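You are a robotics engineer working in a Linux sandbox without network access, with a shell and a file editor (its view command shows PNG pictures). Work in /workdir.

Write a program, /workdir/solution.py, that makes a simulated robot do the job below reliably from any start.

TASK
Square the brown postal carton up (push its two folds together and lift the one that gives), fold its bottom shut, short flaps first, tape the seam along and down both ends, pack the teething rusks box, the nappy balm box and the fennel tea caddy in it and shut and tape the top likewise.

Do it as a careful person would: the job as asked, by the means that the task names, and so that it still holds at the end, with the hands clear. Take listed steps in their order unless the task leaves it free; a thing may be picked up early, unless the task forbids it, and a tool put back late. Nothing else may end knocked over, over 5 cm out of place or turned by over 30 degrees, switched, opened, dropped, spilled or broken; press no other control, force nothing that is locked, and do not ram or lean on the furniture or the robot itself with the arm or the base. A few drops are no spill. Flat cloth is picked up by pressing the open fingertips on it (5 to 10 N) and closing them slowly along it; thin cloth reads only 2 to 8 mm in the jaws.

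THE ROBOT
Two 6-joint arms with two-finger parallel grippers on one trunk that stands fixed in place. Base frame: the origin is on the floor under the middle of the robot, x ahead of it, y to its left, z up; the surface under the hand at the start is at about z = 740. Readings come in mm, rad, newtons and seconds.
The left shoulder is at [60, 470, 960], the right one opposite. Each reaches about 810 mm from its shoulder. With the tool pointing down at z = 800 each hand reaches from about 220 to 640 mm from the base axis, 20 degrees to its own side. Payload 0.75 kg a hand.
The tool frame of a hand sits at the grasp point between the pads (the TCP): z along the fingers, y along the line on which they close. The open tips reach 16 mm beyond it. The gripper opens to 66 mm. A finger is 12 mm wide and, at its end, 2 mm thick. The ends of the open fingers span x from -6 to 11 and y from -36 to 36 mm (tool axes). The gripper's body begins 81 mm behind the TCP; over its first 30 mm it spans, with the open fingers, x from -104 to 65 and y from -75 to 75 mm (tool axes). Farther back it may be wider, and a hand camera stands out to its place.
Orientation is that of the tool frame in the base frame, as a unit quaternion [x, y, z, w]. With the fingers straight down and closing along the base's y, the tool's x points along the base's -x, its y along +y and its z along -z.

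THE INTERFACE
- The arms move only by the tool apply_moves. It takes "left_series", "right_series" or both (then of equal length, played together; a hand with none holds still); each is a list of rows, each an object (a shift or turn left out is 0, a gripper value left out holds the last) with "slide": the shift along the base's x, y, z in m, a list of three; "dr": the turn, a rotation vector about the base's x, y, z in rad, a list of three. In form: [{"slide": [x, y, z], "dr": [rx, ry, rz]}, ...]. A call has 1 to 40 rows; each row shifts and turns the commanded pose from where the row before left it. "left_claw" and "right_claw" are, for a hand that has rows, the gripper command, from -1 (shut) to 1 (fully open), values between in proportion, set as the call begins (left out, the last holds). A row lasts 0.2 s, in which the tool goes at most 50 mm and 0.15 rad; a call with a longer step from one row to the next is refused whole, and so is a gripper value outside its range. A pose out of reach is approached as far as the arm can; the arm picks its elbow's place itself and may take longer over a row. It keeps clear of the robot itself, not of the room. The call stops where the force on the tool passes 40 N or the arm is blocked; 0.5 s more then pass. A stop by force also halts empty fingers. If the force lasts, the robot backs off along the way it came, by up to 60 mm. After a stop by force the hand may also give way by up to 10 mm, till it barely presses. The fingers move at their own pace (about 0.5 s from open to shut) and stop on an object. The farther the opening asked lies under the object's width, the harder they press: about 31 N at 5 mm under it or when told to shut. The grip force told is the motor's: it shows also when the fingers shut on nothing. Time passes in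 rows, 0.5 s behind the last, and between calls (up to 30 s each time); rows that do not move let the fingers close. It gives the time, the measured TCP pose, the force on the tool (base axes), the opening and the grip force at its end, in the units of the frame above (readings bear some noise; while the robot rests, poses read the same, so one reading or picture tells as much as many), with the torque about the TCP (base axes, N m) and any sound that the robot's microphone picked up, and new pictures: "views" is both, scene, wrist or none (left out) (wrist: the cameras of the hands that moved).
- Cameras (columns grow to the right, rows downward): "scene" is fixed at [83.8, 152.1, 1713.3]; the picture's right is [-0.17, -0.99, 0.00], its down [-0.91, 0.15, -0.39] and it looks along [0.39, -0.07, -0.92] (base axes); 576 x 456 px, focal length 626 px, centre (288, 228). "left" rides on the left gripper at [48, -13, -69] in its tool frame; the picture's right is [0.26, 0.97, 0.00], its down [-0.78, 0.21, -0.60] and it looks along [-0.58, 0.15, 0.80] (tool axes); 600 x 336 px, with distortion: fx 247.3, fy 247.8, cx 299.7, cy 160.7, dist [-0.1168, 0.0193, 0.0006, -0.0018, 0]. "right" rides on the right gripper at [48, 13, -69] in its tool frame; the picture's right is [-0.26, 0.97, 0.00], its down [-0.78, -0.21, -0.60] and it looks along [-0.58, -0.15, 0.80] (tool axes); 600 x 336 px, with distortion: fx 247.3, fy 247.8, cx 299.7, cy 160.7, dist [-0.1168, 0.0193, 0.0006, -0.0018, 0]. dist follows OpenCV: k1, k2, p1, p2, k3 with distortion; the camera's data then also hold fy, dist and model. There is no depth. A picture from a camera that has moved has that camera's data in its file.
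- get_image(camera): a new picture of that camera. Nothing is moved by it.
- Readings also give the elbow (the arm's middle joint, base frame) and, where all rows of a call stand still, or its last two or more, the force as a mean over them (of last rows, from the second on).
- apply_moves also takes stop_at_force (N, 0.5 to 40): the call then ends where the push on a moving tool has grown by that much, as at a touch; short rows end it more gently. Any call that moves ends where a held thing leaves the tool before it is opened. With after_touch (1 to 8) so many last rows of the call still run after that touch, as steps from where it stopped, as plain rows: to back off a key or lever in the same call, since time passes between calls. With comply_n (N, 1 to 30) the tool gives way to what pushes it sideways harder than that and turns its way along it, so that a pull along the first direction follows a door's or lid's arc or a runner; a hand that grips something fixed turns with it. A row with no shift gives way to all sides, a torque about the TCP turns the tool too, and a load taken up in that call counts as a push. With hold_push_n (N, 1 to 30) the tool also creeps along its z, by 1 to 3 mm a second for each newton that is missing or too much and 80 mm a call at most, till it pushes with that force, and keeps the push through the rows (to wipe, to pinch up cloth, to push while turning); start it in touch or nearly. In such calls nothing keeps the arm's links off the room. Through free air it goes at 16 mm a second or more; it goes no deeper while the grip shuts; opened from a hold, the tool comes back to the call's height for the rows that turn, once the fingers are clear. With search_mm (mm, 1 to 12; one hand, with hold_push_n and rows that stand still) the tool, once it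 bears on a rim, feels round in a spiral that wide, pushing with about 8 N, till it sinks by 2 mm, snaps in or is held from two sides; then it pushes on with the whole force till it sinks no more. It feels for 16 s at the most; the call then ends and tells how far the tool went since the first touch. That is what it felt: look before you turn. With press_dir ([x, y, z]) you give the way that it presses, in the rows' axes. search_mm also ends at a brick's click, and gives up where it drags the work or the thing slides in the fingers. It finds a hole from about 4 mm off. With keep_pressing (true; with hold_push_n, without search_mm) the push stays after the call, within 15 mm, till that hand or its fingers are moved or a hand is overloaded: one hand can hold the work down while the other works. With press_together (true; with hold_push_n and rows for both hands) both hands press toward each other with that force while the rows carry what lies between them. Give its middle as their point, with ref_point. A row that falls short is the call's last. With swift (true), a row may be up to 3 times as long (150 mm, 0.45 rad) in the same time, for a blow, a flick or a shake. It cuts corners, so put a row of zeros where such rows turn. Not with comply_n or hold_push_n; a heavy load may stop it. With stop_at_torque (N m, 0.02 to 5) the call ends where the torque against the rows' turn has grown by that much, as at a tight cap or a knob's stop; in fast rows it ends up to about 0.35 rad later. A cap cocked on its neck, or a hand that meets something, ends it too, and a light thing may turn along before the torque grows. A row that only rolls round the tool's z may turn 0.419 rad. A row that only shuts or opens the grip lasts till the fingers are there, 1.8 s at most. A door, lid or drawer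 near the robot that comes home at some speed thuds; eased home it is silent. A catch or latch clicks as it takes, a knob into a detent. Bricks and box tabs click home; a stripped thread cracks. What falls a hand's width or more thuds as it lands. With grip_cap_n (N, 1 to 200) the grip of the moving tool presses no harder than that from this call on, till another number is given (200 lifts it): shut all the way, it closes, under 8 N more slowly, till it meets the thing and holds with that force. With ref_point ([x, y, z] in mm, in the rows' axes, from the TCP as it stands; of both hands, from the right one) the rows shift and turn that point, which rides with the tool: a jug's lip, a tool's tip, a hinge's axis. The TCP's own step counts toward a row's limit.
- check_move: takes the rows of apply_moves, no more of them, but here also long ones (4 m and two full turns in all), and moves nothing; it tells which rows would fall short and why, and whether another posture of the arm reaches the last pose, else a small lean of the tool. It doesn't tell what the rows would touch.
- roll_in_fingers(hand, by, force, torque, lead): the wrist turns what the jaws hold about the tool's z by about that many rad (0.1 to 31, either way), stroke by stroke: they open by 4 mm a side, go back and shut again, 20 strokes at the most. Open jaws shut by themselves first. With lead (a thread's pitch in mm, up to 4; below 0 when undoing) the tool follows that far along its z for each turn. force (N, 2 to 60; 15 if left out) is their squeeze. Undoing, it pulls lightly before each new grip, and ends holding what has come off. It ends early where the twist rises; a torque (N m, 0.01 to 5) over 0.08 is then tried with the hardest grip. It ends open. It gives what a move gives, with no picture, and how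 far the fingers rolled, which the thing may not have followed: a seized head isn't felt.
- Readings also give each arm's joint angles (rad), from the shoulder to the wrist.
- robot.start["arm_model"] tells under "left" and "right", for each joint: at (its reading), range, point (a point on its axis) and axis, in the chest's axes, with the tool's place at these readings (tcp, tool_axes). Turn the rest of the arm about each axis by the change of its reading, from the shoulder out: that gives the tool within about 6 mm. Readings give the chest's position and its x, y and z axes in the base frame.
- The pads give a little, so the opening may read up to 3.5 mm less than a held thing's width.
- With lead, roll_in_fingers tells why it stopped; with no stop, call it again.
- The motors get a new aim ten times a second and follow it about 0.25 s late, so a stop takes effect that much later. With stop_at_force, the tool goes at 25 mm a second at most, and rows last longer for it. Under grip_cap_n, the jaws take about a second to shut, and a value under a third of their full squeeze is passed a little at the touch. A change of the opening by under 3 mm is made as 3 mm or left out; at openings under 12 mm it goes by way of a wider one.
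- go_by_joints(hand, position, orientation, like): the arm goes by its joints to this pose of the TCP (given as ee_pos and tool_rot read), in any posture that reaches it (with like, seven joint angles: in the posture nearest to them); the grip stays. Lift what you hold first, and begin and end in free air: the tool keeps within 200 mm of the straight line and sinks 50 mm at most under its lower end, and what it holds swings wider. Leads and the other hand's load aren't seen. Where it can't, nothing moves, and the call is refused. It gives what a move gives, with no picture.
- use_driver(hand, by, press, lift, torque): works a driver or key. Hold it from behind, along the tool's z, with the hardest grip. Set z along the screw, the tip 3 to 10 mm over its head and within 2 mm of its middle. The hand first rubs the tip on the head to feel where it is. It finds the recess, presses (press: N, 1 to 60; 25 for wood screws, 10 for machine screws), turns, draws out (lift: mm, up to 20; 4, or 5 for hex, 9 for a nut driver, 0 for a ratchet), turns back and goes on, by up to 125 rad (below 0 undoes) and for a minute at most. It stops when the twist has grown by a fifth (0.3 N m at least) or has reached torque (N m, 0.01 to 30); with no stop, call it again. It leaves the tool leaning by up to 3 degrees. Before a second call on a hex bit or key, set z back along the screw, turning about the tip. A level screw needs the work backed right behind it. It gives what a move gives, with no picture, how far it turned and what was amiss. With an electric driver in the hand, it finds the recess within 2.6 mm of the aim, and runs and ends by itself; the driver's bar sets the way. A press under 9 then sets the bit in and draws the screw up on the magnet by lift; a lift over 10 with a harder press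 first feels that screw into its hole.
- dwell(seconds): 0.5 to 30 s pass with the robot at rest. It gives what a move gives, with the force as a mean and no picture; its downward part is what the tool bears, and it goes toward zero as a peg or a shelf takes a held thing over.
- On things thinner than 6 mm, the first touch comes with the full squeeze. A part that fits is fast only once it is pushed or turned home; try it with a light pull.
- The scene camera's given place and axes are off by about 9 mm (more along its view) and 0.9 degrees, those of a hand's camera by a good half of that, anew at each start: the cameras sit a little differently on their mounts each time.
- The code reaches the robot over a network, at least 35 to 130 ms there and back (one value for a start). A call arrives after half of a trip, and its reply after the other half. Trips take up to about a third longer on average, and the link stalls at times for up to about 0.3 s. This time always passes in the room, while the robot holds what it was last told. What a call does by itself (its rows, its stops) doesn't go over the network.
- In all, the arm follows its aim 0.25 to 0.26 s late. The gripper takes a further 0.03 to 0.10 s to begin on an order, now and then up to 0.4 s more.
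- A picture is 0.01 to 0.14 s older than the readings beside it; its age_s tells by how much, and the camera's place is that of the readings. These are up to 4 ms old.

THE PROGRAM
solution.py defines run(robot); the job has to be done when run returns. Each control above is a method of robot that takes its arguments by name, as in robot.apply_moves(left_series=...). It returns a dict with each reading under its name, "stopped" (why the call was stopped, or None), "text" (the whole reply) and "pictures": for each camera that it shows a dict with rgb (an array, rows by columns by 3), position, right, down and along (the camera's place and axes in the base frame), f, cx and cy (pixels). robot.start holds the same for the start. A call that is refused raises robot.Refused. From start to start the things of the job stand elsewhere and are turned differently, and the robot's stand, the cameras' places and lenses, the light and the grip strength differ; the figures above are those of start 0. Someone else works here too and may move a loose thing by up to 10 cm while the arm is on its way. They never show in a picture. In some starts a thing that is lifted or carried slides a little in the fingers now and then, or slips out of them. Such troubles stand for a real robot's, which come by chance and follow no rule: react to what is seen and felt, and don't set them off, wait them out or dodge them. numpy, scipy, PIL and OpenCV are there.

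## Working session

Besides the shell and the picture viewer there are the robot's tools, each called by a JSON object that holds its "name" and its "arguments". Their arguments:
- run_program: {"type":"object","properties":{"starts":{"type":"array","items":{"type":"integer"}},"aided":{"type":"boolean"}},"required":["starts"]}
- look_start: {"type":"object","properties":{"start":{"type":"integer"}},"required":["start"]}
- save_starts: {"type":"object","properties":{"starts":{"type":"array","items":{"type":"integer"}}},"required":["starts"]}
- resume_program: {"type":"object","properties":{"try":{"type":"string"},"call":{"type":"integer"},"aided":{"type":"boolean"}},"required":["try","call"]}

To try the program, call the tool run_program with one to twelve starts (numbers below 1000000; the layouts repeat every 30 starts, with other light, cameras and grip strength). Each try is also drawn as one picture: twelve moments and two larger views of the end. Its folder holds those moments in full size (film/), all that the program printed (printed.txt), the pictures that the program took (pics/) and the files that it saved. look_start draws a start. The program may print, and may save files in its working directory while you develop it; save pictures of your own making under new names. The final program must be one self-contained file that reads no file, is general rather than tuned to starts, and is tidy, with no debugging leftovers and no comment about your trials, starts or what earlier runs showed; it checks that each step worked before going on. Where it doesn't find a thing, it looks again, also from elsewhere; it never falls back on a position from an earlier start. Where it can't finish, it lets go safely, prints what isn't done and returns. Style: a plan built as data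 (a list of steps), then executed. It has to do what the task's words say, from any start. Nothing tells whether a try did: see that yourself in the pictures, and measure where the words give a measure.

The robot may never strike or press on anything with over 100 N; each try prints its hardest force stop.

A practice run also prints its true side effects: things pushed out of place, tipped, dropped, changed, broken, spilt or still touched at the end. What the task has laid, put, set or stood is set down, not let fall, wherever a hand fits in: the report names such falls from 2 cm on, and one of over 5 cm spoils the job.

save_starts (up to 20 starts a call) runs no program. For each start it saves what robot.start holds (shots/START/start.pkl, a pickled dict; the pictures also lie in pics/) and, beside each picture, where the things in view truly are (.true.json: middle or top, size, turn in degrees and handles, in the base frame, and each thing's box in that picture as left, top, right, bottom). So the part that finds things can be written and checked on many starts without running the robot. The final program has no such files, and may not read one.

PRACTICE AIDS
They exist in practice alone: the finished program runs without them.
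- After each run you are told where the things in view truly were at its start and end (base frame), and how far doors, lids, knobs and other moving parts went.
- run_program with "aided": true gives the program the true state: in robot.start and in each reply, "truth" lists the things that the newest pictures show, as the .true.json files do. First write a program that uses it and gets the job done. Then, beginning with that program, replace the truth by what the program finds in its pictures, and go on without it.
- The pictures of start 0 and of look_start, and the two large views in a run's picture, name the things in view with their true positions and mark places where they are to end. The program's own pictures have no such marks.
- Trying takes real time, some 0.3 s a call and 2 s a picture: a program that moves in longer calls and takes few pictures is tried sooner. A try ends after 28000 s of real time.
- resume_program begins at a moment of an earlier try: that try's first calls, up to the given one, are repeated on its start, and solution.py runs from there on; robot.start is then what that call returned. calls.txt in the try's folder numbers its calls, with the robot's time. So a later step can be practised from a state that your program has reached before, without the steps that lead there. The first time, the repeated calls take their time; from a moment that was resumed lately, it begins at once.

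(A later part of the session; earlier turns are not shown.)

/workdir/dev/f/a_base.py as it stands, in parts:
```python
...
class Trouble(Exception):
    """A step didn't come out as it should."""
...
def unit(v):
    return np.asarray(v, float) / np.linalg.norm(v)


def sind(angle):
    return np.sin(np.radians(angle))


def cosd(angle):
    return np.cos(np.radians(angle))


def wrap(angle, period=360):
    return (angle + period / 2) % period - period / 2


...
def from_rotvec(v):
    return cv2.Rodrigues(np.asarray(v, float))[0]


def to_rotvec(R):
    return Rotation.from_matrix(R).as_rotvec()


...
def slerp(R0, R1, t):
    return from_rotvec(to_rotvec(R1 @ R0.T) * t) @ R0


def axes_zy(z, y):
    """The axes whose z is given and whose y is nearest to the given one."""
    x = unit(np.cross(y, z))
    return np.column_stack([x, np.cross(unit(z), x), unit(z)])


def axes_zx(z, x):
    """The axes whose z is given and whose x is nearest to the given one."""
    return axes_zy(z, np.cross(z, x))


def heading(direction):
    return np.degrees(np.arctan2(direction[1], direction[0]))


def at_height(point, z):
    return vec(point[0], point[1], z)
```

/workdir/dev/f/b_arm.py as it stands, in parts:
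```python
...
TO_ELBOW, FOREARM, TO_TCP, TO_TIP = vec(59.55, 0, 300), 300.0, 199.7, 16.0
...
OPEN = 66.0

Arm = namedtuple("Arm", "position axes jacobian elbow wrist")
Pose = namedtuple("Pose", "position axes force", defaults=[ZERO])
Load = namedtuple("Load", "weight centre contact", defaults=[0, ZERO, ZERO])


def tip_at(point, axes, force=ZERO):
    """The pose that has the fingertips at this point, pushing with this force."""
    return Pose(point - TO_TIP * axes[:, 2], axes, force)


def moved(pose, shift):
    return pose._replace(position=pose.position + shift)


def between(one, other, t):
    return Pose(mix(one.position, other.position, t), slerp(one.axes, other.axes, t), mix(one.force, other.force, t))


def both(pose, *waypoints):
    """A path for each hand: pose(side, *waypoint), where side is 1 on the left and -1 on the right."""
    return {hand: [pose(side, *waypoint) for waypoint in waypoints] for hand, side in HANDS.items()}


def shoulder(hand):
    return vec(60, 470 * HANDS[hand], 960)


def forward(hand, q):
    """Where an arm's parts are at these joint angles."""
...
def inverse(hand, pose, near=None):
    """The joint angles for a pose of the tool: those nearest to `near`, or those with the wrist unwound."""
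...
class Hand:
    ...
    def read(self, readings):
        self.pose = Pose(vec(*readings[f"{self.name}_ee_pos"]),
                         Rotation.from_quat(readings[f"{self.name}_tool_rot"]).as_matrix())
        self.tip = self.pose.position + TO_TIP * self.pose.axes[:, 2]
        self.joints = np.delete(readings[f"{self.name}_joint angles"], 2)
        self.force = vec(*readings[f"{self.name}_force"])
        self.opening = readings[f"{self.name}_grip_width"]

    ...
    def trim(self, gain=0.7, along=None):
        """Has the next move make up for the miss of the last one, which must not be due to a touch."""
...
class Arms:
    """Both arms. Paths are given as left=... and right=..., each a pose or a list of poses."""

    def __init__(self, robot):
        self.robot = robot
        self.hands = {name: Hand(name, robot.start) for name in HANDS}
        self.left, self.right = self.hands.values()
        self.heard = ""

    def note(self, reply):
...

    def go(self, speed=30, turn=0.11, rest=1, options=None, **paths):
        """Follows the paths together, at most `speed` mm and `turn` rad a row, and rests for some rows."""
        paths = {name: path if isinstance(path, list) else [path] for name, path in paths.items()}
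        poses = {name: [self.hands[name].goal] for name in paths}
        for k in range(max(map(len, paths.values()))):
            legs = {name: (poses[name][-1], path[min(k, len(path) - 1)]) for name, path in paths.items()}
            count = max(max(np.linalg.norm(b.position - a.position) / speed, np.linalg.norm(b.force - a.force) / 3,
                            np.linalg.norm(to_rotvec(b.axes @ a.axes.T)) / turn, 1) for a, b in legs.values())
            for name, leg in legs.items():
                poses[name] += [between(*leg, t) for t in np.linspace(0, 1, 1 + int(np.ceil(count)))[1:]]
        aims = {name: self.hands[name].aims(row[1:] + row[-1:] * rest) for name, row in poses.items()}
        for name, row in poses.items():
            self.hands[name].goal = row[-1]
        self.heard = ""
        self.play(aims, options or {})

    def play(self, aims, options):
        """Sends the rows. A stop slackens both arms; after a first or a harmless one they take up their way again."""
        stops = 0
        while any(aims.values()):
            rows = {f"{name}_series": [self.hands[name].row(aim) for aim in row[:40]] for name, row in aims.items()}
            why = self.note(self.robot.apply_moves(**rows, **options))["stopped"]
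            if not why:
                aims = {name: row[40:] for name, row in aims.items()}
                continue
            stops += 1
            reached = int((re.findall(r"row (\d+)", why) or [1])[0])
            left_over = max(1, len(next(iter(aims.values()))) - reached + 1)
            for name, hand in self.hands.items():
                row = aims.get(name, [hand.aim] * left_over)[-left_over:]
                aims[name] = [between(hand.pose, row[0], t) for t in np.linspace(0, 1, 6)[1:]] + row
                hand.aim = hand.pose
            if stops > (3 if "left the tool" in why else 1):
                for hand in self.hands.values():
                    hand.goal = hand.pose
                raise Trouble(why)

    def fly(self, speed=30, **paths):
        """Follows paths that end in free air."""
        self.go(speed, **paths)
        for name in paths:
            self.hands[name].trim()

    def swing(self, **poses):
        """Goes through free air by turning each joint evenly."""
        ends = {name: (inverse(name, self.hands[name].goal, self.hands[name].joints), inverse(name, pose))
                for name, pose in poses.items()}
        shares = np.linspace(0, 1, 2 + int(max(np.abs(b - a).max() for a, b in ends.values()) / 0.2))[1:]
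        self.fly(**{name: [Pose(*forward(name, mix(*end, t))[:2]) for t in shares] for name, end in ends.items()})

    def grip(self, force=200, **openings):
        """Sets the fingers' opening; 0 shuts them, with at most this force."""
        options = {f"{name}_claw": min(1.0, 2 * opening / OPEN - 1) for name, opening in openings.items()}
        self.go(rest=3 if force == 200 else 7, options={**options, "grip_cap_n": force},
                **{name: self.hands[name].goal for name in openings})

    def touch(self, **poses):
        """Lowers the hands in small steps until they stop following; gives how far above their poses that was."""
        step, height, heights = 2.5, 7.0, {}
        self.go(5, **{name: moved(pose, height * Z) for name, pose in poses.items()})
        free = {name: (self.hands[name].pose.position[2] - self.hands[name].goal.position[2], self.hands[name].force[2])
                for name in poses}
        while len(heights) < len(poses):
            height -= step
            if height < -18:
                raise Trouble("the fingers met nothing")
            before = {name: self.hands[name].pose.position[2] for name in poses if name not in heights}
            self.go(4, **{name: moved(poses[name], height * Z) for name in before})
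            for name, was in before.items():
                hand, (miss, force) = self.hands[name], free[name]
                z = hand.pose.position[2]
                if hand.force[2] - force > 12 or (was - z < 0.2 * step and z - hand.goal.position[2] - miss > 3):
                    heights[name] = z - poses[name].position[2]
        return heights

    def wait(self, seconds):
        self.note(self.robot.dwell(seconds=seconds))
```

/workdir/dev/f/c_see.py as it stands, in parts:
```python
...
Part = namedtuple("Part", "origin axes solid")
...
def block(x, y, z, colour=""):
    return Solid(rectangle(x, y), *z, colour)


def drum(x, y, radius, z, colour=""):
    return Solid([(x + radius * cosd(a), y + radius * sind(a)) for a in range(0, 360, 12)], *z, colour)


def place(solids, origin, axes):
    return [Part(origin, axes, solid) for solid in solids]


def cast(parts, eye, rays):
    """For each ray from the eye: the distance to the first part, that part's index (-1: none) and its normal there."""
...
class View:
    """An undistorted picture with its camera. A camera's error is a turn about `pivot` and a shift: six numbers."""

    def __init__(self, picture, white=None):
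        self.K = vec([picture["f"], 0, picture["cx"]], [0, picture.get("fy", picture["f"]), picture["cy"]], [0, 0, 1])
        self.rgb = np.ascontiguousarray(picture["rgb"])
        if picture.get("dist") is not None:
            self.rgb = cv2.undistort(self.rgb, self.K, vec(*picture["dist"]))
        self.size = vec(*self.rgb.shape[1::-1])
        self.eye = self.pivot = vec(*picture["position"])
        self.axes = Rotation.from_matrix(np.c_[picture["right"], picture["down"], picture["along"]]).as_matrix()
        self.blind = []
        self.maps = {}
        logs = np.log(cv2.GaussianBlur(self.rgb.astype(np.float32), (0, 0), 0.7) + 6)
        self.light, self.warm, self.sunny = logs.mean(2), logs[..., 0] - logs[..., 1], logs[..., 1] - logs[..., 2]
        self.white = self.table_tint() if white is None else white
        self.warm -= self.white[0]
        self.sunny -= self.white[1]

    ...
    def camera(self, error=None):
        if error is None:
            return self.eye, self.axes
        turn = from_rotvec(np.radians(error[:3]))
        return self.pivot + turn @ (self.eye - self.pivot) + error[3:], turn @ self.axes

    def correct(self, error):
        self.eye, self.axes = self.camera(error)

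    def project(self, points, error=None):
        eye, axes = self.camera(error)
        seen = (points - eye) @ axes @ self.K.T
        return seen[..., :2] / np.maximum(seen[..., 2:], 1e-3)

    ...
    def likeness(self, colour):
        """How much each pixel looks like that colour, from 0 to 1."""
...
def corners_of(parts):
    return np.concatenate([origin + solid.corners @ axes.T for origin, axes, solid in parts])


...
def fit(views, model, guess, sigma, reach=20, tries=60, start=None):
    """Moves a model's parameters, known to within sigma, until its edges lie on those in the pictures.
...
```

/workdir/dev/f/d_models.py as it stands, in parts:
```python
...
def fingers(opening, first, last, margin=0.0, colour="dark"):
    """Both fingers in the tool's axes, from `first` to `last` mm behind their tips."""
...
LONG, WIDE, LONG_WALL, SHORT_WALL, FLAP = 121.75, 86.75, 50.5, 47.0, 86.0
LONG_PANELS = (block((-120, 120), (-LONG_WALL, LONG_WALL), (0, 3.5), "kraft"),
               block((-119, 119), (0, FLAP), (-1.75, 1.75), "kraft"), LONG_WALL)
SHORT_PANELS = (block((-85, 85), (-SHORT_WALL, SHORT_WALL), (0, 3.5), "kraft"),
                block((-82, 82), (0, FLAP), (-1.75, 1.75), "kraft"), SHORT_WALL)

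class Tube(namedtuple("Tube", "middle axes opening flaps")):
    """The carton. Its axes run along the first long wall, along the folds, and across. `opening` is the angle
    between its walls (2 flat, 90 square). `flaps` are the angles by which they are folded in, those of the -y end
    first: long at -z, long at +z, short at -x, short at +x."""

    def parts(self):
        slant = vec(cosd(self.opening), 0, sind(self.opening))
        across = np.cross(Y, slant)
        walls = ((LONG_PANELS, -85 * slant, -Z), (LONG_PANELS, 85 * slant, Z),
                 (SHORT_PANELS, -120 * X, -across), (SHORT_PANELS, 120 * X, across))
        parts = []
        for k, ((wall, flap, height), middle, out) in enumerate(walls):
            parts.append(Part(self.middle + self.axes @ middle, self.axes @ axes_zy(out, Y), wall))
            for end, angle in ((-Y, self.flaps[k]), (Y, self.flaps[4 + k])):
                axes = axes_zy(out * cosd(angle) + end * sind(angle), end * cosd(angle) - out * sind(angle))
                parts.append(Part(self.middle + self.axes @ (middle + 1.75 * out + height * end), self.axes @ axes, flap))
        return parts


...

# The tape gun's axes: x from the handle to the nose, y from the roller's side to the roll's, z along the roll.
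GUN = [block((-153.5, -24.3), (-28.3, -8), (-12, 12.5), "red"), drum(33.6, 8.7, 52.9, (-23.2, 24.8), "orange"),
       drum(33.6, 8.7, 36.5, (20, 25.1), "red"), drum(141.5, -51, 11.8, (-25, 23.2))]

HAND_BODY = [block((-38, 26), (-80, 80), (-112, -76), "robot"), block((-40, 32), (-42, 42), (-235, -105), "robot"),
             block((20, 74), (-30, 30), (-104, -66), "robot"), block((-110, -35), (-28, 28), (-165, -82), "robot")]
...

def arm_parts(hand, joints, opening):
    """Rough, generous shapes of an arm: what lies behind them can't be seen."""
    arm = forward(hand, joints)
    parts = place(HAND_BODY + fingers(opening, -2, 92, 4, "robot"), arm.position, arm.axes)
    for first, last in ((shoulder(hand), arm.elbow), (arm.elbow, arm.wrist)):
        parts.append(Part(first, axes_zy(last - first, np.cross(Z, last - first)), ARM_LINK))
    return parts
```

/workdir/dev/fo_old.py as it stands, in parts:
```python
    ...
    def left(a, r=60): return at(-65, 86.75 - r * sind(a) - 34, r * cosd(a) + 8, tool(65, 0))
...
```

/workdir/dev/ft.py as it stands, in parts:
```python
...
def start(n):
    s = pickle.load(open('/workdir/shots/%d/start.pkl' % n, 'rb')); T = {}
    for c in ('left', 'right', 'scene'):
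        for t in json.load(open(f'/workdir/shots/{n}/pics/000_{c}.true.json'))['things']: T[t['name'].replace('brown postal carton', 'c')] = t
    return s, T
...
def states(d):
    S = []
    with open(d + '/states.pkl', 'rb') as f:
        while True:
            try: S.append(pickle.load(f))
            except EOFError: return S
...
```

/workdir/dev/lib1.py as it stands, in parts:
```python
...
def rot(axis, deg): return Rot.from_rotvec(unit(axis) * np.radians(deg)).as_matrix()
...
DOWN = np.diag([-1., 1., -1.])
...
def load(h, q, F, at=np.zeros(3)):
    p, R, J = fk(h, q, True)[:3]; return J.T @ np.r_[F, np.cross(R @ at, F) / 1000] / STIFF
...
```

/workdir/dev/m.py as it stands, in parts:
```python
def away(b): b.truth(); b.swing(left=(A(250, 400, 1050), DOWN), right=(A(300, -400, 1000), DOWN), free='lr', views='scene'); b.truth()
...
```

```bash
cd /workdir; python3 - <<'E'
p='dev/f/b_arm.py'; s=open(p).read()
s=s.replace('''            count = max(max(np.linalg.norm(b.position - a.position) / speed, np.linalg.norm(b.force - a.force) / 3,
                            np.linalg.norm(to_rotvec(b.axes @ a.axes.T)) / turn, 1) for a, b in legs.values())
''','''            count = max(max(np.linalg.norm(b.position - a.position) / speed,
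                            np.linalg.norm(b.force - a.force) / min(3, 0.4 * speed),
                            np.linalg.norm(to_rotvec(b.axes @ a.axes.T)) / turn, 1) for a, b in legs.values())
''')
s=s.replace('''def both(pose, *waypoints):
    """A path for each hand: pose(side, *waypoint), where side is 1 on the left and -1 on the right."""
    return {hand: [pose(side, *waypoint) for waypoint in waypoints] for hand, side in HANDS.items()}
''','''def within(frame, poses):
    """A pose, or a list of poses, that is given in a frame, in the base's axes."""
    if isinstance(poses, list):
        return [within(frame, pose) for pose in poses]
    return Pose(frame.position + frame.axes @ poses.position, frame.axes @ poses.axes, frame.axes @ poses.force)


def both(pose, *waypoints):
    """A path for each hand: pose(side, *waypoint), where side is 1 on the left and -1 on the right."""
    return {hand: [pose(side, *waypoint) for waypoint in waypoints or [()]] for hand, side in HANDS.items()}
''')
s=s.replace('''

Arm = namedtuple("Arm", "position axes jacobian elbow wrist")
Pose = namedtuple("Pose", "position axes force", defaults=[ZERO])
Load = namedtuple("Load", "weight centre contact", defaults=[0, ZERO, ZERO])
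''','''

Arm = namedtuple("Arm", "position axes jacobian elbow wrist")
Pose = namedtuple("Pose", "position axes force", defaults=[ZERO])
Load = namedtuple("Load", "weight centre contact", defaults=[0, ZERO, ZERO])
BASE = Pose(ZERO, np.eye(3))
''')
s=s.replace('''    """Both arms. Paths are given as left=... and right=..., each a pose or a list of poses."""''','''    """Both arms. Paths are given as left=... and right=..., each a pose or a list of poses in the given frame."""''')
s=s.replace('''    def go(self, speed=30, turn=0.11, rest=1, options=None, **paths):''','''    def go(self, frame=BASE, speed=30, turn=0.11, rest=1, options=None, **paths):''')
s=s.replace('''        paths = {name: path if isinstance(path, list) else [path] for name, path in paths.items()}''','''        paths = {name: within(frame, listed(path)) for name, path in paths.items()}''')
s=s.replace('''    def fly(self, speed=30, **paths):
        """Follows paths that end in free air."""
        self.go(speed, **paths)''','''    def fly(self, frame=BASE, speed=30, **paths):
        """Follows paths that end in free air."""
        self.go(frame, speed, **paths)''')
s=s.replace('''    def swing(self, **poses):
        """Goes through free air by turning each joint evenly."""
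        ends = {name: (inverse(name, self.hands[name].goal, self.hands[name].joints), inverse(name, pose))
                for name, pose in poses.items()}
''','''    def swing(self, frame=BASE, **paths):
        """Goes through free air to the paths' ends by turning each joint evenly."""
        ends = {name: (inverse(name, self.hands[name].goal, self.hands[name].joints),
                       inverse(name, within(frame, listed(path)[-1]))) for name, path in paths.items()}
''')
s=s.replace('''    def touch(self, **poses):
        """Lowers the hands in small steps until they stop following; gives how far above their poses that was."""
        step, height, heights = 2.5, 7.0, {}
        self.go(5, **{''','''    def touch(self, frame, **paths):
        """Lowers the hands in small steps until they stop following; gives how far above the paths' ends that was."""
        poses = {name: within(frame, listed(path)[-1]) for name, path in paths.items()}
        step, height, heights = 2.5, 7.0, {}
        self.go(speed=5, **{''').replace('self.go(4, **{','self.go(speed=4, **{')
s=s.replace('''def within(frame, poses):''','''def listed(path):
    return path if isinstance(path, list) else [path]


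def within(frame, poses):''')
s=s.replace('''        """Sends the rows. A stop slackens both arms; after a first or a harmless one they take up their way again."""''','''        """Sends the rows. A stop slackens both arms; after a harmless one they take up their way again. A load at
        arm's length can read as a push, and open fingers that shift on the card as a thing let go."""''')
s=s.replace('''            if stops > (3 if "left the tool" in why else 1):''','''            if stops > (3 if "left the tool" in why else 1 if self.right.load.weight else 0):''')
open(p,'w').write(s)

p='dev/f/d_models.py'; s=open(p).read()
a=s.index('class Tube('); b=s.index("# The tape gun's axes")
s=s[:a]+'''# For each way that the carton rests: the height of its middle (lying: of its lower wall), its axes, and the angles of
# the flaps at the end that isn't being worked on.
STANCES = {
    "lying": (3.8, np.eye(3), (0, 0, 0, 0)),
    "inverted": (136.5, rot(X, 90), (0, 0, 0, 0)),
    "on end": (123.5, rot(Y, -90) @ rot(X, 90), (90, 90, 92, 92)),
    "upright": (52.25, rot(X, 90), (90, 90, 92, 92)),
}


class Carton(namedtuple("Carton", "stance x y yaw opening left right near far", defaults=[89, 0, 0, 0, 0])):
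    """`opening` is the angle between the walls (2 flat, 90 square). The last four are the angles by which the long
    (left, right) and the short (near, far) flaps of the end that is being worked on are folded in."""

    def frame(self):
        """At the middle: x along a long wall, y along the folds, z across."""
        height, tilt, _ = STANCES[self.stance]
        axes = rot(Z, self.yaw) @ tilt
        rise = 85 * axes @ vec(cosd(self.opening), 0, sind(self.opening)) if self.stance == "lying" else 0
        return Pose(vec(self.x, self.y, TABLE + height) + rise, axes)

    def site(self):
        """The frame to work in. Lying: on the table under the lower wall. Standing: x along the seam, y to its left,
        z up from the hinges of the upper short flaps."""
        if self.stance == "lying":
            return Pose(vec(self.x, self.y, TABLE), rot(Z, self.yaw))
        return within(self.frame(), Pose(SHORT_WALL * Y, rot(X, -90)))

    def is_near(self, x, y, yaw, distance, angle):
        return np.hypot(self.x - x, self.y - y) < distance and abs(wrap(self.yaw - yaw)) < angle

    def parts(self):
        middle, axes, _ = self.frame()
        slant = vec(cosd(self.opening), 0, sind(self.opening))
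        across = np.cross(Y, slant)
        walls = ((LONG_PANELS, -85 * slant, -Z), (LONG_PANELS, 85 * slant, Z),
                 (SHORT_PANELS, -120 * X, -across), (SHORT_PANELS, 120 * X, across))
        parts = []
        for ((wall, flap, height), centre, out), *angles in zip(walls, STANCES[self.stance][2], self[-4:]):
            parts.append(Part(middle + axes @ centre, axes @ axes_zy(out, Y), wall))
            for end, angle in zip((-Y, Y), angles):
                turned = axes_zy(out * cosd(angle) + end * sind(angle), end * cosd(angle) - out * sind(angle))
                parts.append(Part(middle + axes @ (centre + 1.75 * out + height * end), axes @ turned, flap))
        return parts


class Thing(namedtuple("Thing", "name solids colour level period x y yaw", defaults=[0, 0, 0])):
    """Something to pick up. It is found by `colour`, has its origin at the height `level`, and looks the same
    again after a turn by `period` (0: by any angle)."""

    def site(self):
        return Pose(vec(self.x, self.y, self.level), rot(Z, self.yaw))

    def parts(self):
        return place(self.solids, *self.site()[:2])


RUSKS = Thing("teething rusks box", [block((-52.5, 52.5), (-23, 23), (0, 69.5)),
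                                     block((-52.5, 52.5), (-23, 23), (69.5, 70), "yellow")], "yellow", 744, 180)
BALM = Thing("nappy balm box", [block((-55, 55), (-20, 20), (0, 33.5), "blue"),
                                block((-55, 55), (-20, 20), (33.5, 34))], "blue", 744, 180)
CADDY = Thing("fennel tea caddy", [drum(0, 0, 26.5, (0, 66), "green"), drum(0, 0, 26.5, (66, 72))], "green", 744, 0)

'''+s[b:]
s=s.replace('''GUN = [block((-153.5, -24.3), (-28.3, -8), (-12, 12.5), "red"), drum(33.6, 8.7, 52.9, (-23.2, 24.8), "orange"),
       drum(33.6, 8.7, 36.5, (20, 25.1), "red"), drum(141.5, -51, 11.8, (-25, 23.2))]
''','''GUN = Thing("tape gun", [block((-153.5, -24.3), (-28.3, -8), (-12, 12.5), "red"),
                         drum(33.6, 8.7, 52.9, (-23.2, 24.8), "orange"), drum(33.6, 8.7, 36.5, (20, 25.1), "red"),
                         drum(141.5, -51, 11.8, (-25, 23.2))], "red", 769, 360)
''')
s=s.replace('''def arm_parts(hand, joints, opening):
    """Rough, generous shapes of an arm: what lies behind them can't be seen."""
    arm = forward(hand, joints)
    parts = place(HAND_BODY + fingers(opening, -2, 92, 4, "robot"), arm.position, arm.axes)
    for first, last in ((shoulder(hand), arm.elbow), (arm.elbow, arm.wrist)):''','''def arm_parts(hand):
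    """Rough, generous shapes of an arm: what lies behind them can't be seen."""
    arm = forward(hand.name, hand.joints)
    parts = place(HAND_BODY + fingers(hand.opening, -2, 92, 4, "robot"), arm.position, arm.axes)
    for first, last in ((shoulder(hand.name), arm.elbow), (arm.elbow, arm.wrist)):''')
open(p,'w').write(s)

p='dev/f/c_see.py'; s=open(p).read()
s=s.replace('''        self.blind = []
''','''        self.blind = []
        self.doubt = np.zeros(6)
''')
s=s.replace('''    """An undistorted picture with its camera. A camera's error is a turn about `pivot` and a shift: six numbers."""''','''    """An undistorted picture with its camera. A camera's error is a turn about `pivot` and a shift: six numbers,
    whose likely sizes are `doubt`. `blind` lists the parts that hide something."""''')
s=s.rstrip()+'''


def locate(views, parts, guess, sigma, reach=20, tries=60, start=None):
    """Fits parts(x) together with each view's camera error, whose six numbers follow x in the result."""
    def model(x):
        shape = parts(x[:len(guess)])
        return [(shape, error) for error in x[len(guess):].reshape(-1, 6)]

    return fit(views, model, np.r_[guess, np.zeros(6 * len(views))],
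               np.concatenate([sigma] + [view.doubt for view in views]), reach, tries, start)


def search(view, thing, colour, reach, turns):
    """The thing, shifted by up to `reach` and turned by one of `turns` to where its colour fits the picture best."""
    corners = corners_of([part for part in thing.parts() if part.solid.colour == colour])
    middle = vec(thing.x, thing.y, corners[:, 2].mean())
    radius = 1.3 * np.linalg.norm(corners - middle, axis=1).max()
    step = radius / 24
    offsets = step * np.arange(-24 - int(reach / step), 25 + int(reach / step))
    plane = middle + np.stack(np.meshgrid(offsets, offsets, [0], indexing="ij"), -1).reshape(-1, 3)
    rays = (plane - view.eye) / np.linalg.norm(plane - view.eye, axis=1)[:, None]
    pixels, shape = view.project(plane), (len(offsets), -1)
    seen = (view.inside(pixels) & (cast(view.blind, view.eye, rays)[1] < 0)).reshape(shape).astype(np.float32)
    like = seen * view.read(view.likeness(colour), pixels.reshape(*shape, 2))
    central = rays[np.abs(plane - middle).max(1) < 24.5 * step]

    def mean(mask):
        total, count = (cv2.matchTemplate(image, mask, cv2.TM_CCORR) for image in (like, seen))
        return total / (count + 0.15 * mask.sum() + 1e-6)

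    finds = []
    for turn in turns:
        turned = thing._replace(yaw=thing.yaw + turn)
        parts = turned.parts()
        coloured = vec(*[part.solid.colour == colour for part in parts], False)
        mask = coloured[cast(parts, view.eye, central)[1]].reshape(49, 49).astype(np.float32)
        score = mean(mask) - mean(cv2.dilate(mask, np.ones((7, 7))) - mask)
        shift = offsets[24 + np.array(np.unravel_index(score.argmax(), score.shape))]
        finds.append((score.max(), turned._replace(x=thing.x + shift[0], y=thing.y + shift[1])))
    return max(finds, key=lambda find: find[0])


'''
open(p,'w').write(s)
E
cat > dev/f/e_eyes.py <<'E'
# ---------------------------------------------------------------- looking

WORK_POINT = vec(400, -20, 800)
RAW_SCENE_DOUBT = vec(0.55, 0.55, 0.55, 7, 7, 12)
SCENE_DOUBT = vec(0.3, 0.3, 0.3, 1.2, 1.2, 1.2)
HAND_DOUBT = vec(2, 2, 2, 1.5, 1.5, 1.5)
# A hand shares its camera's shift and turn about the vertical, so they don't matter to what that hand picks up.
PICKING_DOUBT = vec(2, 2, 0, 0, 0, 1.5)


class Eyes:
    """The three cameras, and what is known of how they truly sit."""

    def __init__(self, robot, arms):
        self.robot, self.arms = robot, arms
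        self.whites, self.mounts, self.scene = {}, {}, None
        self.finger_views = {name: [self.finger_view(robot.start["pictures"][name], name)] for name in HANDS}

    def picture(self, camera):
        return self.robot.get_image(camera=camera)["pictures"][camera]

    def finger_view(self, picture, name):
        view, hand = View(picture, np.zeros(2)), self.arms.hands[name]
        view.eye = view.pivot = hand.pose.axes.T @ (view.eye - hand.pose.position)
        view.axes = hand.pose.axes.T @ view.axes
        view.blind = place(fingers(hand.opening, 31, 60, 2, "robot"), *BASE[:2])
        return view, place(fingers(hand.opening, 0, 35), *BASE[:2])

    def calibrate(self):
        """From over the table: each hand camera's mount by its open fingers, and each camera's tint by the table."""
        for name in HANDS:
            picture = self.picture(name)
            self.finger_views[name].append(self.finger_view(picture, name))
            views, tips = zip(*self.finger_views[name])
            self.mounts[name] = fit(views, lambda x: [(parts, x) for parts in tips], np.zeros(6),
                                    [0.3] * 3 + [5] * 3, 35, 200).x
            self.whites[name] = View(picture).white
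        self.whites["scene"] = View(self.picture("scene")).white

    def view(self, camera):
        view = View(self.picture(camera), self.whites[camera])
        view.blind = [part for name, hand in self.arms.hands.items() if name != camera for part in arm_parts(hand)]
        if camera in HANDS:
            hand = self.arms.hands[camera]
            view.correct((self.mounts[camera].reshape(2, 3) @ hand.pose.axes.T).ravel())
            view.pivot, view.doubt = hand.pose.position, HAND_DOUBT
            view.blind += place(fingers(hand.opening, -1, 80, 1.5, "robot"), *hand.pose[:2])
        elif self.scene is None:
            view.doubt = RAW_SCENE_DOUBT
        else:
            view.eye, view.axes = self.scene
            view.pivot, view.doubt = WORK_POINT, SCENE_DOUBT
        return view

    def carton(self, expected, cameras):
        """The carton, taken to be about as in one of the expected states."""
        views = [self.view(camera) for camera in ("scene", *cameras)]
        carton, errors = find_carton(views, expected)
        if carton.stance == "lying" and carton.opening < 6 and len(views) == 3:
            self.scene = views[0].camera(errors[0])
        return carton

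    def thing(self, camera, thing, reach):
        """A thing that is about where it is given, or up to `reach` from there; None if it isn't seen."""
        view = self.view(camera)
        view.doubt = PICKING_DOUBT
        return find_thing(view, thing, reach)


def find_carton(views, expected):
    """The carton, and the cameras' errors. The first view, the scene's, finds it; the others sharpen the result."""
    def spread(carton):
        if carton.stance == "lying":
            return vec(8, 8, 4, 1.5 if carton.opening < 6 else 6, 0, 0, 0, 0)
        return vec(8, 8, 4, 2, 8, 8, 8, 8)

    def refine(carton, views, **settings):
        found = locate(views, lambda x: Carton(carton.stance, *x).parts(), carton[1:], spread(carton), **settings)
        return carton, found

    scene = views[0]
    fits = [refine(carton, [scene]) for carton in expected]
    if max(found.found[0] for _, found in fits) < 0.75:
        fits += [refine(search(scene, carton, "kraft", 160, range(-35, 36, 7))[1], [scene]) for carton in expected]
    guess, found = max(fits, key=lambda each: each[1].score)
    if found.found[0] < 0.5:
        raise Trouble("the carton isn't to be seen as expected")
    parts = Carton(guess.stance, *found.x[:8]).parts()
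    errors = [fit([view], lambda x: [(parts, x)], np.zeros(6), view.doubt * vec(1, 1, 1, 3, 3, 3), 30, 100).x
              for view in views[1:]]
    if errors:
        found = refine(guess, views, reach=6, tries=1, start=np.concatenate([found.x] + errors))[1]
    return Carton(guess.stance, *found.x[:8]), found.x[8:].reshape(-1, 6)


def find_thing(view, thing, reach):
    turns = range(0, thing.period, 10) if thing.period else [0]
    score, rough = search(view, thing, thing.colour, reach, turns)
    found = locate([view], lambda x: Thing(*thing[:-3], *x).parts(), rough[-3:], [8, 8, 6 if thing.period else 0],
                   tries=150)
    if score < 0.2 or found.found[0] < 0.5:
        return None
    x, y, yaw = found.x[:3]
    return thing._replace(x=x, y=y, yaw=thing.yaw + wrap(yaw - thing.yaw, thing.period or 360))


E
cat > dev/f/g_carton.py <<'E'
# ---------------------------------------------------------------- the job's state

CLEAR = {"left": Pose(vec(280, 300, 1000), DOWN), "right": Pose(vec(300, -380, 1000), DOWN)}


class Job:
    def __init__(self, robot):
        self.arms = Arms(robot)
        self.eyes = Eyes(robot, self.arms)
        self.carton = Carton("lying", 400, 30, -90, 2)
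        self.attempt = 0
        self.put_back = None

    def look(self, *expected, cameras=()):
        self.carton = self.eyes.carton(expected or [self.carton], cameras)
        return self.carton

    def approach(self, move, site=Carton.site, **paths):
        """Brings the hands up to the carton and looks from there, anew if it is no longer where it was."""
        for _ in range(3):
            before = self.carton
            move(site(before), **paths)
            if self.look(cameras=HANDS).is_near(*before[1:4], 15, 6):
                return site(self.carton)
        raise Trouble("the carton doesn't stay put")

    def stand_clear(self):
        self.arms.swing(**CLEAR)

    def let_go(self):
        """Sets down what is carried, eases off, draws the fingers back and takes the hands away."""
        put_back, self.put_back = self.put_back, None
        if put_back:
            put_back()
        hands = self.arms.hands
        self.arms.go(speed=4, **{name: hand.goal._replace(force=ZERO) for name, hand in hands.items()})
        self.arms.grip(**{name: max(hand.opening, 20) for name, hand in hands.items()})
        backed = {name: moved(hand.goal, 10 * Z - 40 * hand.goal.axes[:, 2]) for name, hand in hands.items()}
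        self.arms.fly(speed=12, **{name: [pose, moved(pose, max(0, 1060 - pose.position[2]) * Z)]
                                   for name, pose in backed.items()})
        self.stand_clear()


def check(condition, complaint):
    if not condition:
        raise Trouble(complaint)


def survey(job):
    job.stand_clear()
    job.eyes.calibrate()
    job.look(cameras=HANDS)


# ---------------------------------------------------------------- squaring up

FLAT_PLACE = (315, 20, -90)


def drag_into_reach(job):
    """Draws the flat carton clear of the other things, with the fingertips pressed on it."""
    arms, depth = job.arms, dict.fromkeys(HANDS, 0)

    def press(side, above=0, force=0):
        height = (9.7 + depth["left"] if side > 0 else 13.7 + depth["right"]) + above
        return tip_at(vec(85 - 135 * side, -28, height), axes_zx(-Z, -Y), -force * Z)

    if job.carton.opening > 12 or job.carton.is_near(*FLAT_PLACE, 20, 6):
        return
    arms.grip(left=0, right=0)
    site = job.approach(arms.fly, **both(press, [70]))
    arms.fly(site, **both(press, [20]))
    depth = arms.touch(site, **both(press))
    goal = Carton("lying", *FLAT_PLACE, 2)
    frames = [between(site, goal.site(), t) for t in np.linspace(0, 1, 6)]
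    arms.go(speed=10, rest=2, **carried(both(press, [0, 8]), frames))
    arms.go(goal.site(), 4, **both(press, [0], [15]))
    arms.fly(goal.site(), **both(press, [90]))
    check(job.look(goal).is_near(*FLAT_PLACE, 35, 10), "the flat carton didn't come along")


def carried(grips, frames):
    return {name: [within(frame, grip[-1]) for frame in frames] for name, grip in grips.items()}


def slanted(side, tilt):
    """Fingers that point down and toward the lying carton's middle, and close along its length."""
    return axes_zx(side * sind(tilt) * X - cosd(tilt) * Z, -Y)


class Squaring:
    """The left fingers stand on the table as a stop for the one fold; the right ones push the other fold toward it
    and lift it along its arc."""

    def __init__(self, job):
        self.job, self.arms = job, job.arms
        self.stop, self.fold = vec(-135, -15, 1.9), vec(292, -15, 0.75)
        self.site = job.carton.site()

    def tip(self, hand):
        return self.site.axes.T @ (hand.tip - self.site.position)

    def arc(self, opening):
        return self.fold + 170 * vec(cosd(opening) - 1, 0, sind(opening) - sind(2))

    def backstop(self, force=0, tilt=22, above=0):
        return tip_at(self.stop + above * Z, slanted(1, tilt), force * (0.5 * X - (above == 0) * Z))

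    def push(self, opening, force, tilt, below=0):
        toward_stop = -unit(vec(240 + 170 * cosd(opening), 0, 170 * sind(opening)))
        return tip_at(self.arc(opening) - below * Z, slanted(-1, tilt), force * toward_stop)

    def astride(self, opening, above=0, down=0):
        """Open fingers on both sides of the lifted fold; pushing it down drives it on along its arc."""
        axes = slanted(-1, 90 - opening / 2)
        point = self.arc(opening) + (1.5 + above) * Z + axes[:, 2] * (14 * cosd(opening / 2) - 3.5) / sind(opening / 2)
        return tip_at(point, axes, -(2.2 + down * cosd(opening)) / sind(opening) * (down > 0) * X - down * Z)

    def prise_open(self, lift):
        arms, right = self.arms, self.arms.right

        def beside(side, above):
            return tip_at((self.stop if side > 0 else self.fold + 12 * X) + above * Z, slanted(side, 22))

        def poke(along, force=0):
            return tip_at(self.fold + along * X, slanted(-1, 22), -force * X)

        arms.grip(left=6, right=0)
        site = self.site = self.job.approach(arms.fly, **both(beside, [90]))
        arms.fly(site, 15, **both(beside, [20]))
        arms.touch(site, **both(beside, [0]))
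        self.stop, self.fold = self.tip(arms.left), at_height(self.fold, self.tip(right)[2] + lift)
        arms.go(site, 4, left=self.backstop()._replace(force=-8 * Z), right=poke(14))
        for _ in range(4):
            arms.go(site, 2, right=[poke(12), poke(6)])
            right.trim(1, Z)
            if abs(self.tip(right)[2] - self.fold[2]) < 0.8:
                break
        for along in range(-8, -50, -4):
            arms.go(site, 2, right=poke(along))
            if self.tip(right)[0] - self.fold[0] - along > 3.5:
                break
        self.fold[0] = self.tip(right)[0]
        arms.go(site, 2, left=self.backstop(9), right=poke(0, 6))
        arms.go(site, 5, rest=2, left=[self.backstop(10), self.backstop(12)],
                right=[self.push(10, 0, 28)._replace(force=-force * X) for force in (7, 13)])
        stages = ((16, 10), (24, 6), (35, 4))
        arms.go(site, 6, left=[self.backstop(force) for _, force in stages],
                right=[self.push(opening, force, 28) for opening, force in stages])
        self.job.carton = self.seen_at(35)
        check(self.job.look(self.seen_at(35), self.seen_at(2)).opening > 20, "the fold didn't lift")

    def seen_at(self, opening):
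        return Carton("lying", *within(self.site, Pose(at_height(self.fold - 290 * X, 0) + 15 * Y, DOWN)).position[:2],
                      heading(self.site.axes[:, 0]), opening)

    def push_square(self):
        """Carries the half-open carton to where there is room, and bends it well past square, as it springs back."""
        arms, site = self.arms, self.site
        arms.go(site, 6, left=self.backstop(3), right=[self.push(48, 3, 30, 1), self.push(60, 3, 30, 2)])
        arms.go(site, 2, left=self.backstop(2, above=5))
        site = self.site = within(site, Pose(vec(80, 95, 0), np.eye(3)))
        arms.go(site, 6, left=[self.backstop(4, 22, 7), self.backstop(3, 30, 7), self.backstop(3, 40, 7)],
                right=[self.push(60, 4, 30, 2), self.push(72, 3, 38, 3), self.push(80, 3, 45, 3)])
        arms.go(site, right=self.push(80, 0, 45, 3)._replace(force=-2 * X))
        arms.grip(right=28)
        above = arms.touch(site, right=self.astride(80)._replace(force=-2 * X))["right"]
        arms.go(site, 3, right=[self.astride(80, above, 10), self.astride(84, above, 11)])
        arms.go(site, 5, rest=0, left=[moved(self.backstop(0, 40, 12), -15 * X), moved(self.backstop(0, 42, 40), -35 * X)],
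                right=[self.astride(88, above, 11), self.astride(94, above, 10)])
        arms.fly(site, 25, left=moved(self.backstop(0, 45, 200), -160 * X))
        over = ((100, 9), (107, 8), (114, 7), (120, 6), (126, 5), (132, 5))
        arms.go(site, 6, rest=2, right=[self.astride(opening, above, down) for opening, down in over])
        arms.wait(30)
        arms.wait(30)
        back = ((125, 3), (115, 3), (105, 3), (97, 3), (90, 2), (80, 0))
        arms.go(site, 6, right=[self.astride(opening, above, down) for opening, down in back])
        arms.fly(site, 8, right=moved(self.astride(80, above), 25 * X + 40 * Z))


def square_up(job):
    squaring = Squaring(job)
    squaring.prise_open((8.5, 10, 7)[job.attempt % 3])
    squaring.push_square()
    check(job.look(squaring.seen_at(86), squaring.seen_at(50)).opening > 76, "the carton sprang back")


# ---------------------------------------------------------------- moving the squared carton

def tumble(job, grips, start, end, axis, heights):
    """Lifts the carton, rolls it by a quarter about an axis of the frame it is held by, and lowers it. `heights` are
    that frame's before and after, and `end` gives its place and axes but for the roll."""
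    frames = []
    for t in np.linspace(0, 1, 11):
        position, axes, _ = between(start, end, t)
        height = TABLE + heights[0] * cosd(90 * t) + heights[1] * sind(90 * t) + 18
        frames.append(Pose(at_height(position, height), axes @ rot(axis, 90 * t)))
    job.arms.go(speed=11, turn=0.06, **carried(grips, frames))
    down = Pose(at_height(end.position, TABLE + heights[1] + end.position[2]), frames[-1].axes)
    job.arms.go(down, 4, **grips)
    return down


def check_pinch(job):
    check(all(0.3 < hand.opening < 6 for hand in job.arms.hands.values()), "a hand missed its flap")


def stand_up(job):
    """Takes the lying carton by its short bottom flaps and stands it on its top flaps."""
    arms = job.arms

    def site(carton):
        return moved(carton.frame(), 58 * cosd(carton.opening) * carton.frame().axes[:, 0])

    def pinch(side, back=0, above=0):
        axes = rot(X, -10) @ axes_zy(Y, -X)
        return Pose(vec(-122 * side, -119, 58 + above) - back * axes[:, 2], axes)

    arms.grip(left=43, right=43)
    arms.fly(site(job.carton), **both(pinch, [60, 120]))
    frame = job.approach(arms.fly, site, **both(pinch, [60, 10]))
    arms.fly(frame, 10, **both(pinch, [45]))
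    arms.go(frame, 8, **both(pinch))
    arms.grip(left=0, right=0)
    check_pinch(job)
    frame = tumble(job, both(pinch), frame, Pose(vec(345, -20, 3), rot(Z, -90)), -X, (88.5, 136.5))
    arms.grip(left=40, right=40)
    arms.go(frame, 15, **both(pinch, [28]))
    arms.swing(left=Pose(vec(300, 300, 1060), DOWN), right=Pose(vec(300, -330, 1060), DOWN))
    check(job.look(Carton("inverted", 345, -18, 90)).opening > 76, "the carton didn't stay square")


# Where along the seam each hand pinches its long flap, and how it is held, so that both wrists stay within range.
ACROSS = {1: (0, rot(Y, 15) @ axes_zx(-Z, X)), -1: (-30, rot(Y, -52) @ axes_zx(-Z, -X))}
TURNING = {1: (0, rot(Y, 3) @ DOWN), -1: (-25, rot(Y, -45) @ DOWN)}
ALONG = {1: (0, DOWN), -1: (0, DOWN)}
BY_THE_ENDS = {1: (45, DOWN), -1: (45, DOWN)}


def long_pinch(holds, reach=66):
    def pinch(side, angle, back=0, force=0):
        along, axes = holds[side]
        flap = rot(X, side * (angle[side] if isinstance(angle, dict) else angle))
        point = vec(along, side * WIDE, LONG_WALL - SHORT_WALL) + flap @ (reach * Z - back * axes[:, 2])
        return tip_at(point, flap @ axes, -force * Z)
    return pinch


def bend_out(job, site, pinch, angle, force):
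    """Bends both pinched long flaps outward by this angle, eases them back to where they will rest, and lets go."""
    arms, rest = job.arms, -0.57 * (angle - 10)
    arms.go(site, 10, 0.06, 3, **both(pinch, *[(a, 0, force) for a in np.linspace(0, -angle, 6)]))
    arms.go(site, 10, 0.06, **both(pinch, *[[a] for a in np.linspace(-angle, rest, 4)]))
    arms.grip(left=40, right=40)
    arms.fly(site, 20, **both(pinch, (rest, 60)))
    return rest


def spread_long_flaps(job):
    """Makes room for the hands between the long flaps."""
    arms, pinch = job.arms, long_pinch(ACROSS)
    arms.grip(left=40, right=40)
    arms.fly(job.carton.site(), **both(pinch, (0, 110)))
    site = job.approach(arms.fly, **both(pinch, (0, 55)))
    arms.fly(site, 10, **both(pinch, [0]))
    arms.grip(left=0, right=0)
    check_pinch(job)
    rest = bend_out(job, site, pinch, 34, 4)
    arms.fly(site, 20, **both(pinch, (0, 120)))
    carton = job.look(job.carton._replace(left=rest, right=rest))
    check(max(carton.left, carton.right) < -4, "the long flaps didn't stay spread")


def slide(job, x, y, yaw, holds=ALONG):
    """Slides the standing carton to this place by its long flaps, and again if it ends up too far off."""
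    arms, pinch = job.arms, long_pinch(holds)
    for _ in range(3):
        angles = {1: np.clip(job.carton.left, -30, 0), -1: np.clip(job.carton.right, -30, 0)}
        arms.grip(left=40, right=40)
        arms.swing(job.carton.site(), **both(pinch, (angles, 90 if holds is ALONG else 62)))
        site = job.approach(arms.fly, **both(pinch, (angles, 55)))
        arms.fly(site, 10, **both(pinch, [angles]))
        arms.grip(left=0, right=0)
        check_pinch(job)
        goal = job.carton._replace(x=x, y=y, yaw=yaw)
        frames = [between(site, goal.site(), t) for t in np.linspace(0, 1, 10)]
        arms.go(speed=11, turn=0.08, rest=2, **carried(both(pinch, [angles]), frames))
        job.carton = goal
        arms.grip(left=40, right=40)
        arms.fly(goal.site(), 20, **both(pinch, (angles, 70 if holds is ALONG else 50)))
        if job.look().is_near(x, y, yaw, 9, 4):
            return
        pinch, holds = long_pinch(ALONG), ALONG
    raise Trouble("the carton didn't slide into place")


def tip_over(job):
    """Clamps the inverted carton between the hands and rolls it onto its far end."""
    arms = job.arms

    def site(carton):
        return within(carton.site(), Pose(vec(-25, 0, -SHORT_WALL), np.eye(3)))

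    def clamp(side, half, force=0, above=0, tilt=0):
        return tip_at(vec(0, side * half, above), rot(X, side * (tilt - 90)) @ axes_zx(-Z, side * Y), -side * force * Y)

    arms.swing(site(job.carton), **both(clamp, (170, 0, 170, 40)))
    arms.grip(left=63, right=63)
    frame = job.approach(arms.fly, site, **both(clamp, (150, 0, 100, 30)))
    arms.fly(frame, **both(clamp, (115, 0, 20, 15), [105]))
    arms.go(frame, 4, **both(clamp, [88.5], (88.5, 10)))
    frame = tumble(job, both(clamp, (88.5, 10)), frame, Pose(vec(410, -20, -3), np.eye(3)), Y, (136.5, 148.5))
    arms.go(moved(frame, 3 * Z), 4, **both(clamp, [88.5], [110]))
    arms.fly(moved(frame, 63 * Z), **both(clamp, [140]))
    job.look(Carton("on end", 412, -20, 0))


def set_upright(job):
    """Takes the carton by its long top flaps, sets it on its bottom and spreads those flaps."""
    arms, pinch = job.arms, long_pinch(BY_THE_ENDS, 60)

    def site(carton):
        return moved(carton.site(), -SHORT_WALL * carton.site().axes[:, 2])

    def hold(side, back=0, above=0, out=0):
        return moved(pinch(side, 0, back), vec(above, side * out, SHORT_WALL))

    arms.swing(**both(lambda side: Pose(vec(300, 260 * side - 20, 1000), rot(Y, -45) @ DOWN)))
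    arms.grip(left=43, right=43)
    arms.fly(site(job.carton), **both(hold, (70, 30, 60)))
    frame = job.approach(arms.fly, site, **both(hold, (60, 10)))
    arms.fly(frame, 10, **both(hold, [45]))
    arms.go(frame, 8, **both(hold))
    arms.grip(left=0, right=0)
    check_pinch(job)
    frame = tumble(job, both(hold), frame, Pose(vec(372, 45, -5), rot(Y, -90)), Y, (123.5, 52.25))
    frame = moved(frame, SHORT_WALL * Z)
    rest = bend_out(job, frame, pinch, 52, 0)
    arms.fly(frame, 20, **both(lambda side: moved(pinch(side, rest, 110), 40 * side * Y)))
    job.look(Carton("upright", 378, 45, 0, left=rest, right=rest))


# ---------------------------------------------------------------- folding the flaps

def on_flap(outward, hinge, radius, angle, axes, off, force):
    """Fingertips `off` the outer face of a flap that is folded in by this angle, `radius` from its hinge."""
    normal = outward * cosd(angle) + Z * sind(angle)
    return tip_at(hinge + radius * (Z * cosd(angle) - outward * sind(angle)) + off * normal, axes, -force * normal)


def on_short_flap(end, angle, off, force, tilt, roll=0):
    axes = rot(X, roll) @ rot(Y, end * tilt) @ axes_zx(-Z, -end * X)
    off += 2 + 6 * abs(cosd(angle + tilt))
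    return on_flap(end * X, end * LONG * X, np.interp(angle, [90, 150], [66, 60]), angle, axes, off, force)


def on_long_flap(side, angle, off=0, force=0):
    tilt = np.interp(angle, [-25, 40, 90], [58, 42, 35])
    axes = rot(X, -side * tilt) @ axes_zx(-Z, -side * Y)
    off += 2 + 6 * abs(cosd(angle + tilt))
    return on_flap(side * Y, vec(20, side * WIDE, 3.5), np.interp(angle, [40, 90], [68, 56]), angle, axes, off, force)


def beside(side, along=20, out=170, above=130):
    return tip_at(vec(along, side * out, above), rot(X, -side * 40) @ axes_zx(-Z, -side * Y))


def short_fold(*angles):
    return [(angle, 0, min(angle / 25, 4)) for angle in angles]


OVERBEND, EASE_BACK = short_fold(105, 120, 130, 140, 155), [[angle] for angle in (140, 125, 110, 95, 80)]


def fold_bottom_short_flaps(job):
    """Bends both short flaps far into the empty carton, so that they spring back no farther than level."""
    arms = job.arms

    def push(side, angle, off=0, force=0):
        return on_short_flap(side, angle, off, force, np.interp(angle, [0, 70, 100, 150], [40, 30, 22, 0]))

    def above(side):
        return tip_at(vec(150 * side, 0, 150), rot(Y, 30 * side) @ axes_zx(-Z, -side * X))

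    arms.fly(job.carton.site(), **both(lambda side: tip_at(vec(190 * side, 0, 190), rot(Y, 20 * side) @ axes_zx(-Z, Y))))
    arms.grip(left=59, right=59)
    site = job.approach(arms.fly, **both(above))
    arms.fly(site, 15, **both(push, (0, 30), (0, 12)))
    arms.go(site, 6, **both(push, *short_fold(0, 15, 30, 45, 60, 75, 90), *OVERBEND))
    arms.wait(15)
    arms.go(site, 8, **both(push, *EASE_BACK))
    arms.fly(site, **both(above))
    carton = job.look(job.carton._replace(near=100, far=100), cameras=HANDS)
    check(min(carton.near, carton.far) > 84, "the short flaps sprang back")


def fold_top_short_flaps(job):
    """Bends the far flap well in, over the empty half, and the near one, over the goods, until it is level."""
    arms = job.arms

    def push(side, angle, off=0, force=0):
        if side > 0:
            return on_short_flap(-1, angle, off, force, np.interp(angle, [0, 70, 100], [40, 30, 25]))
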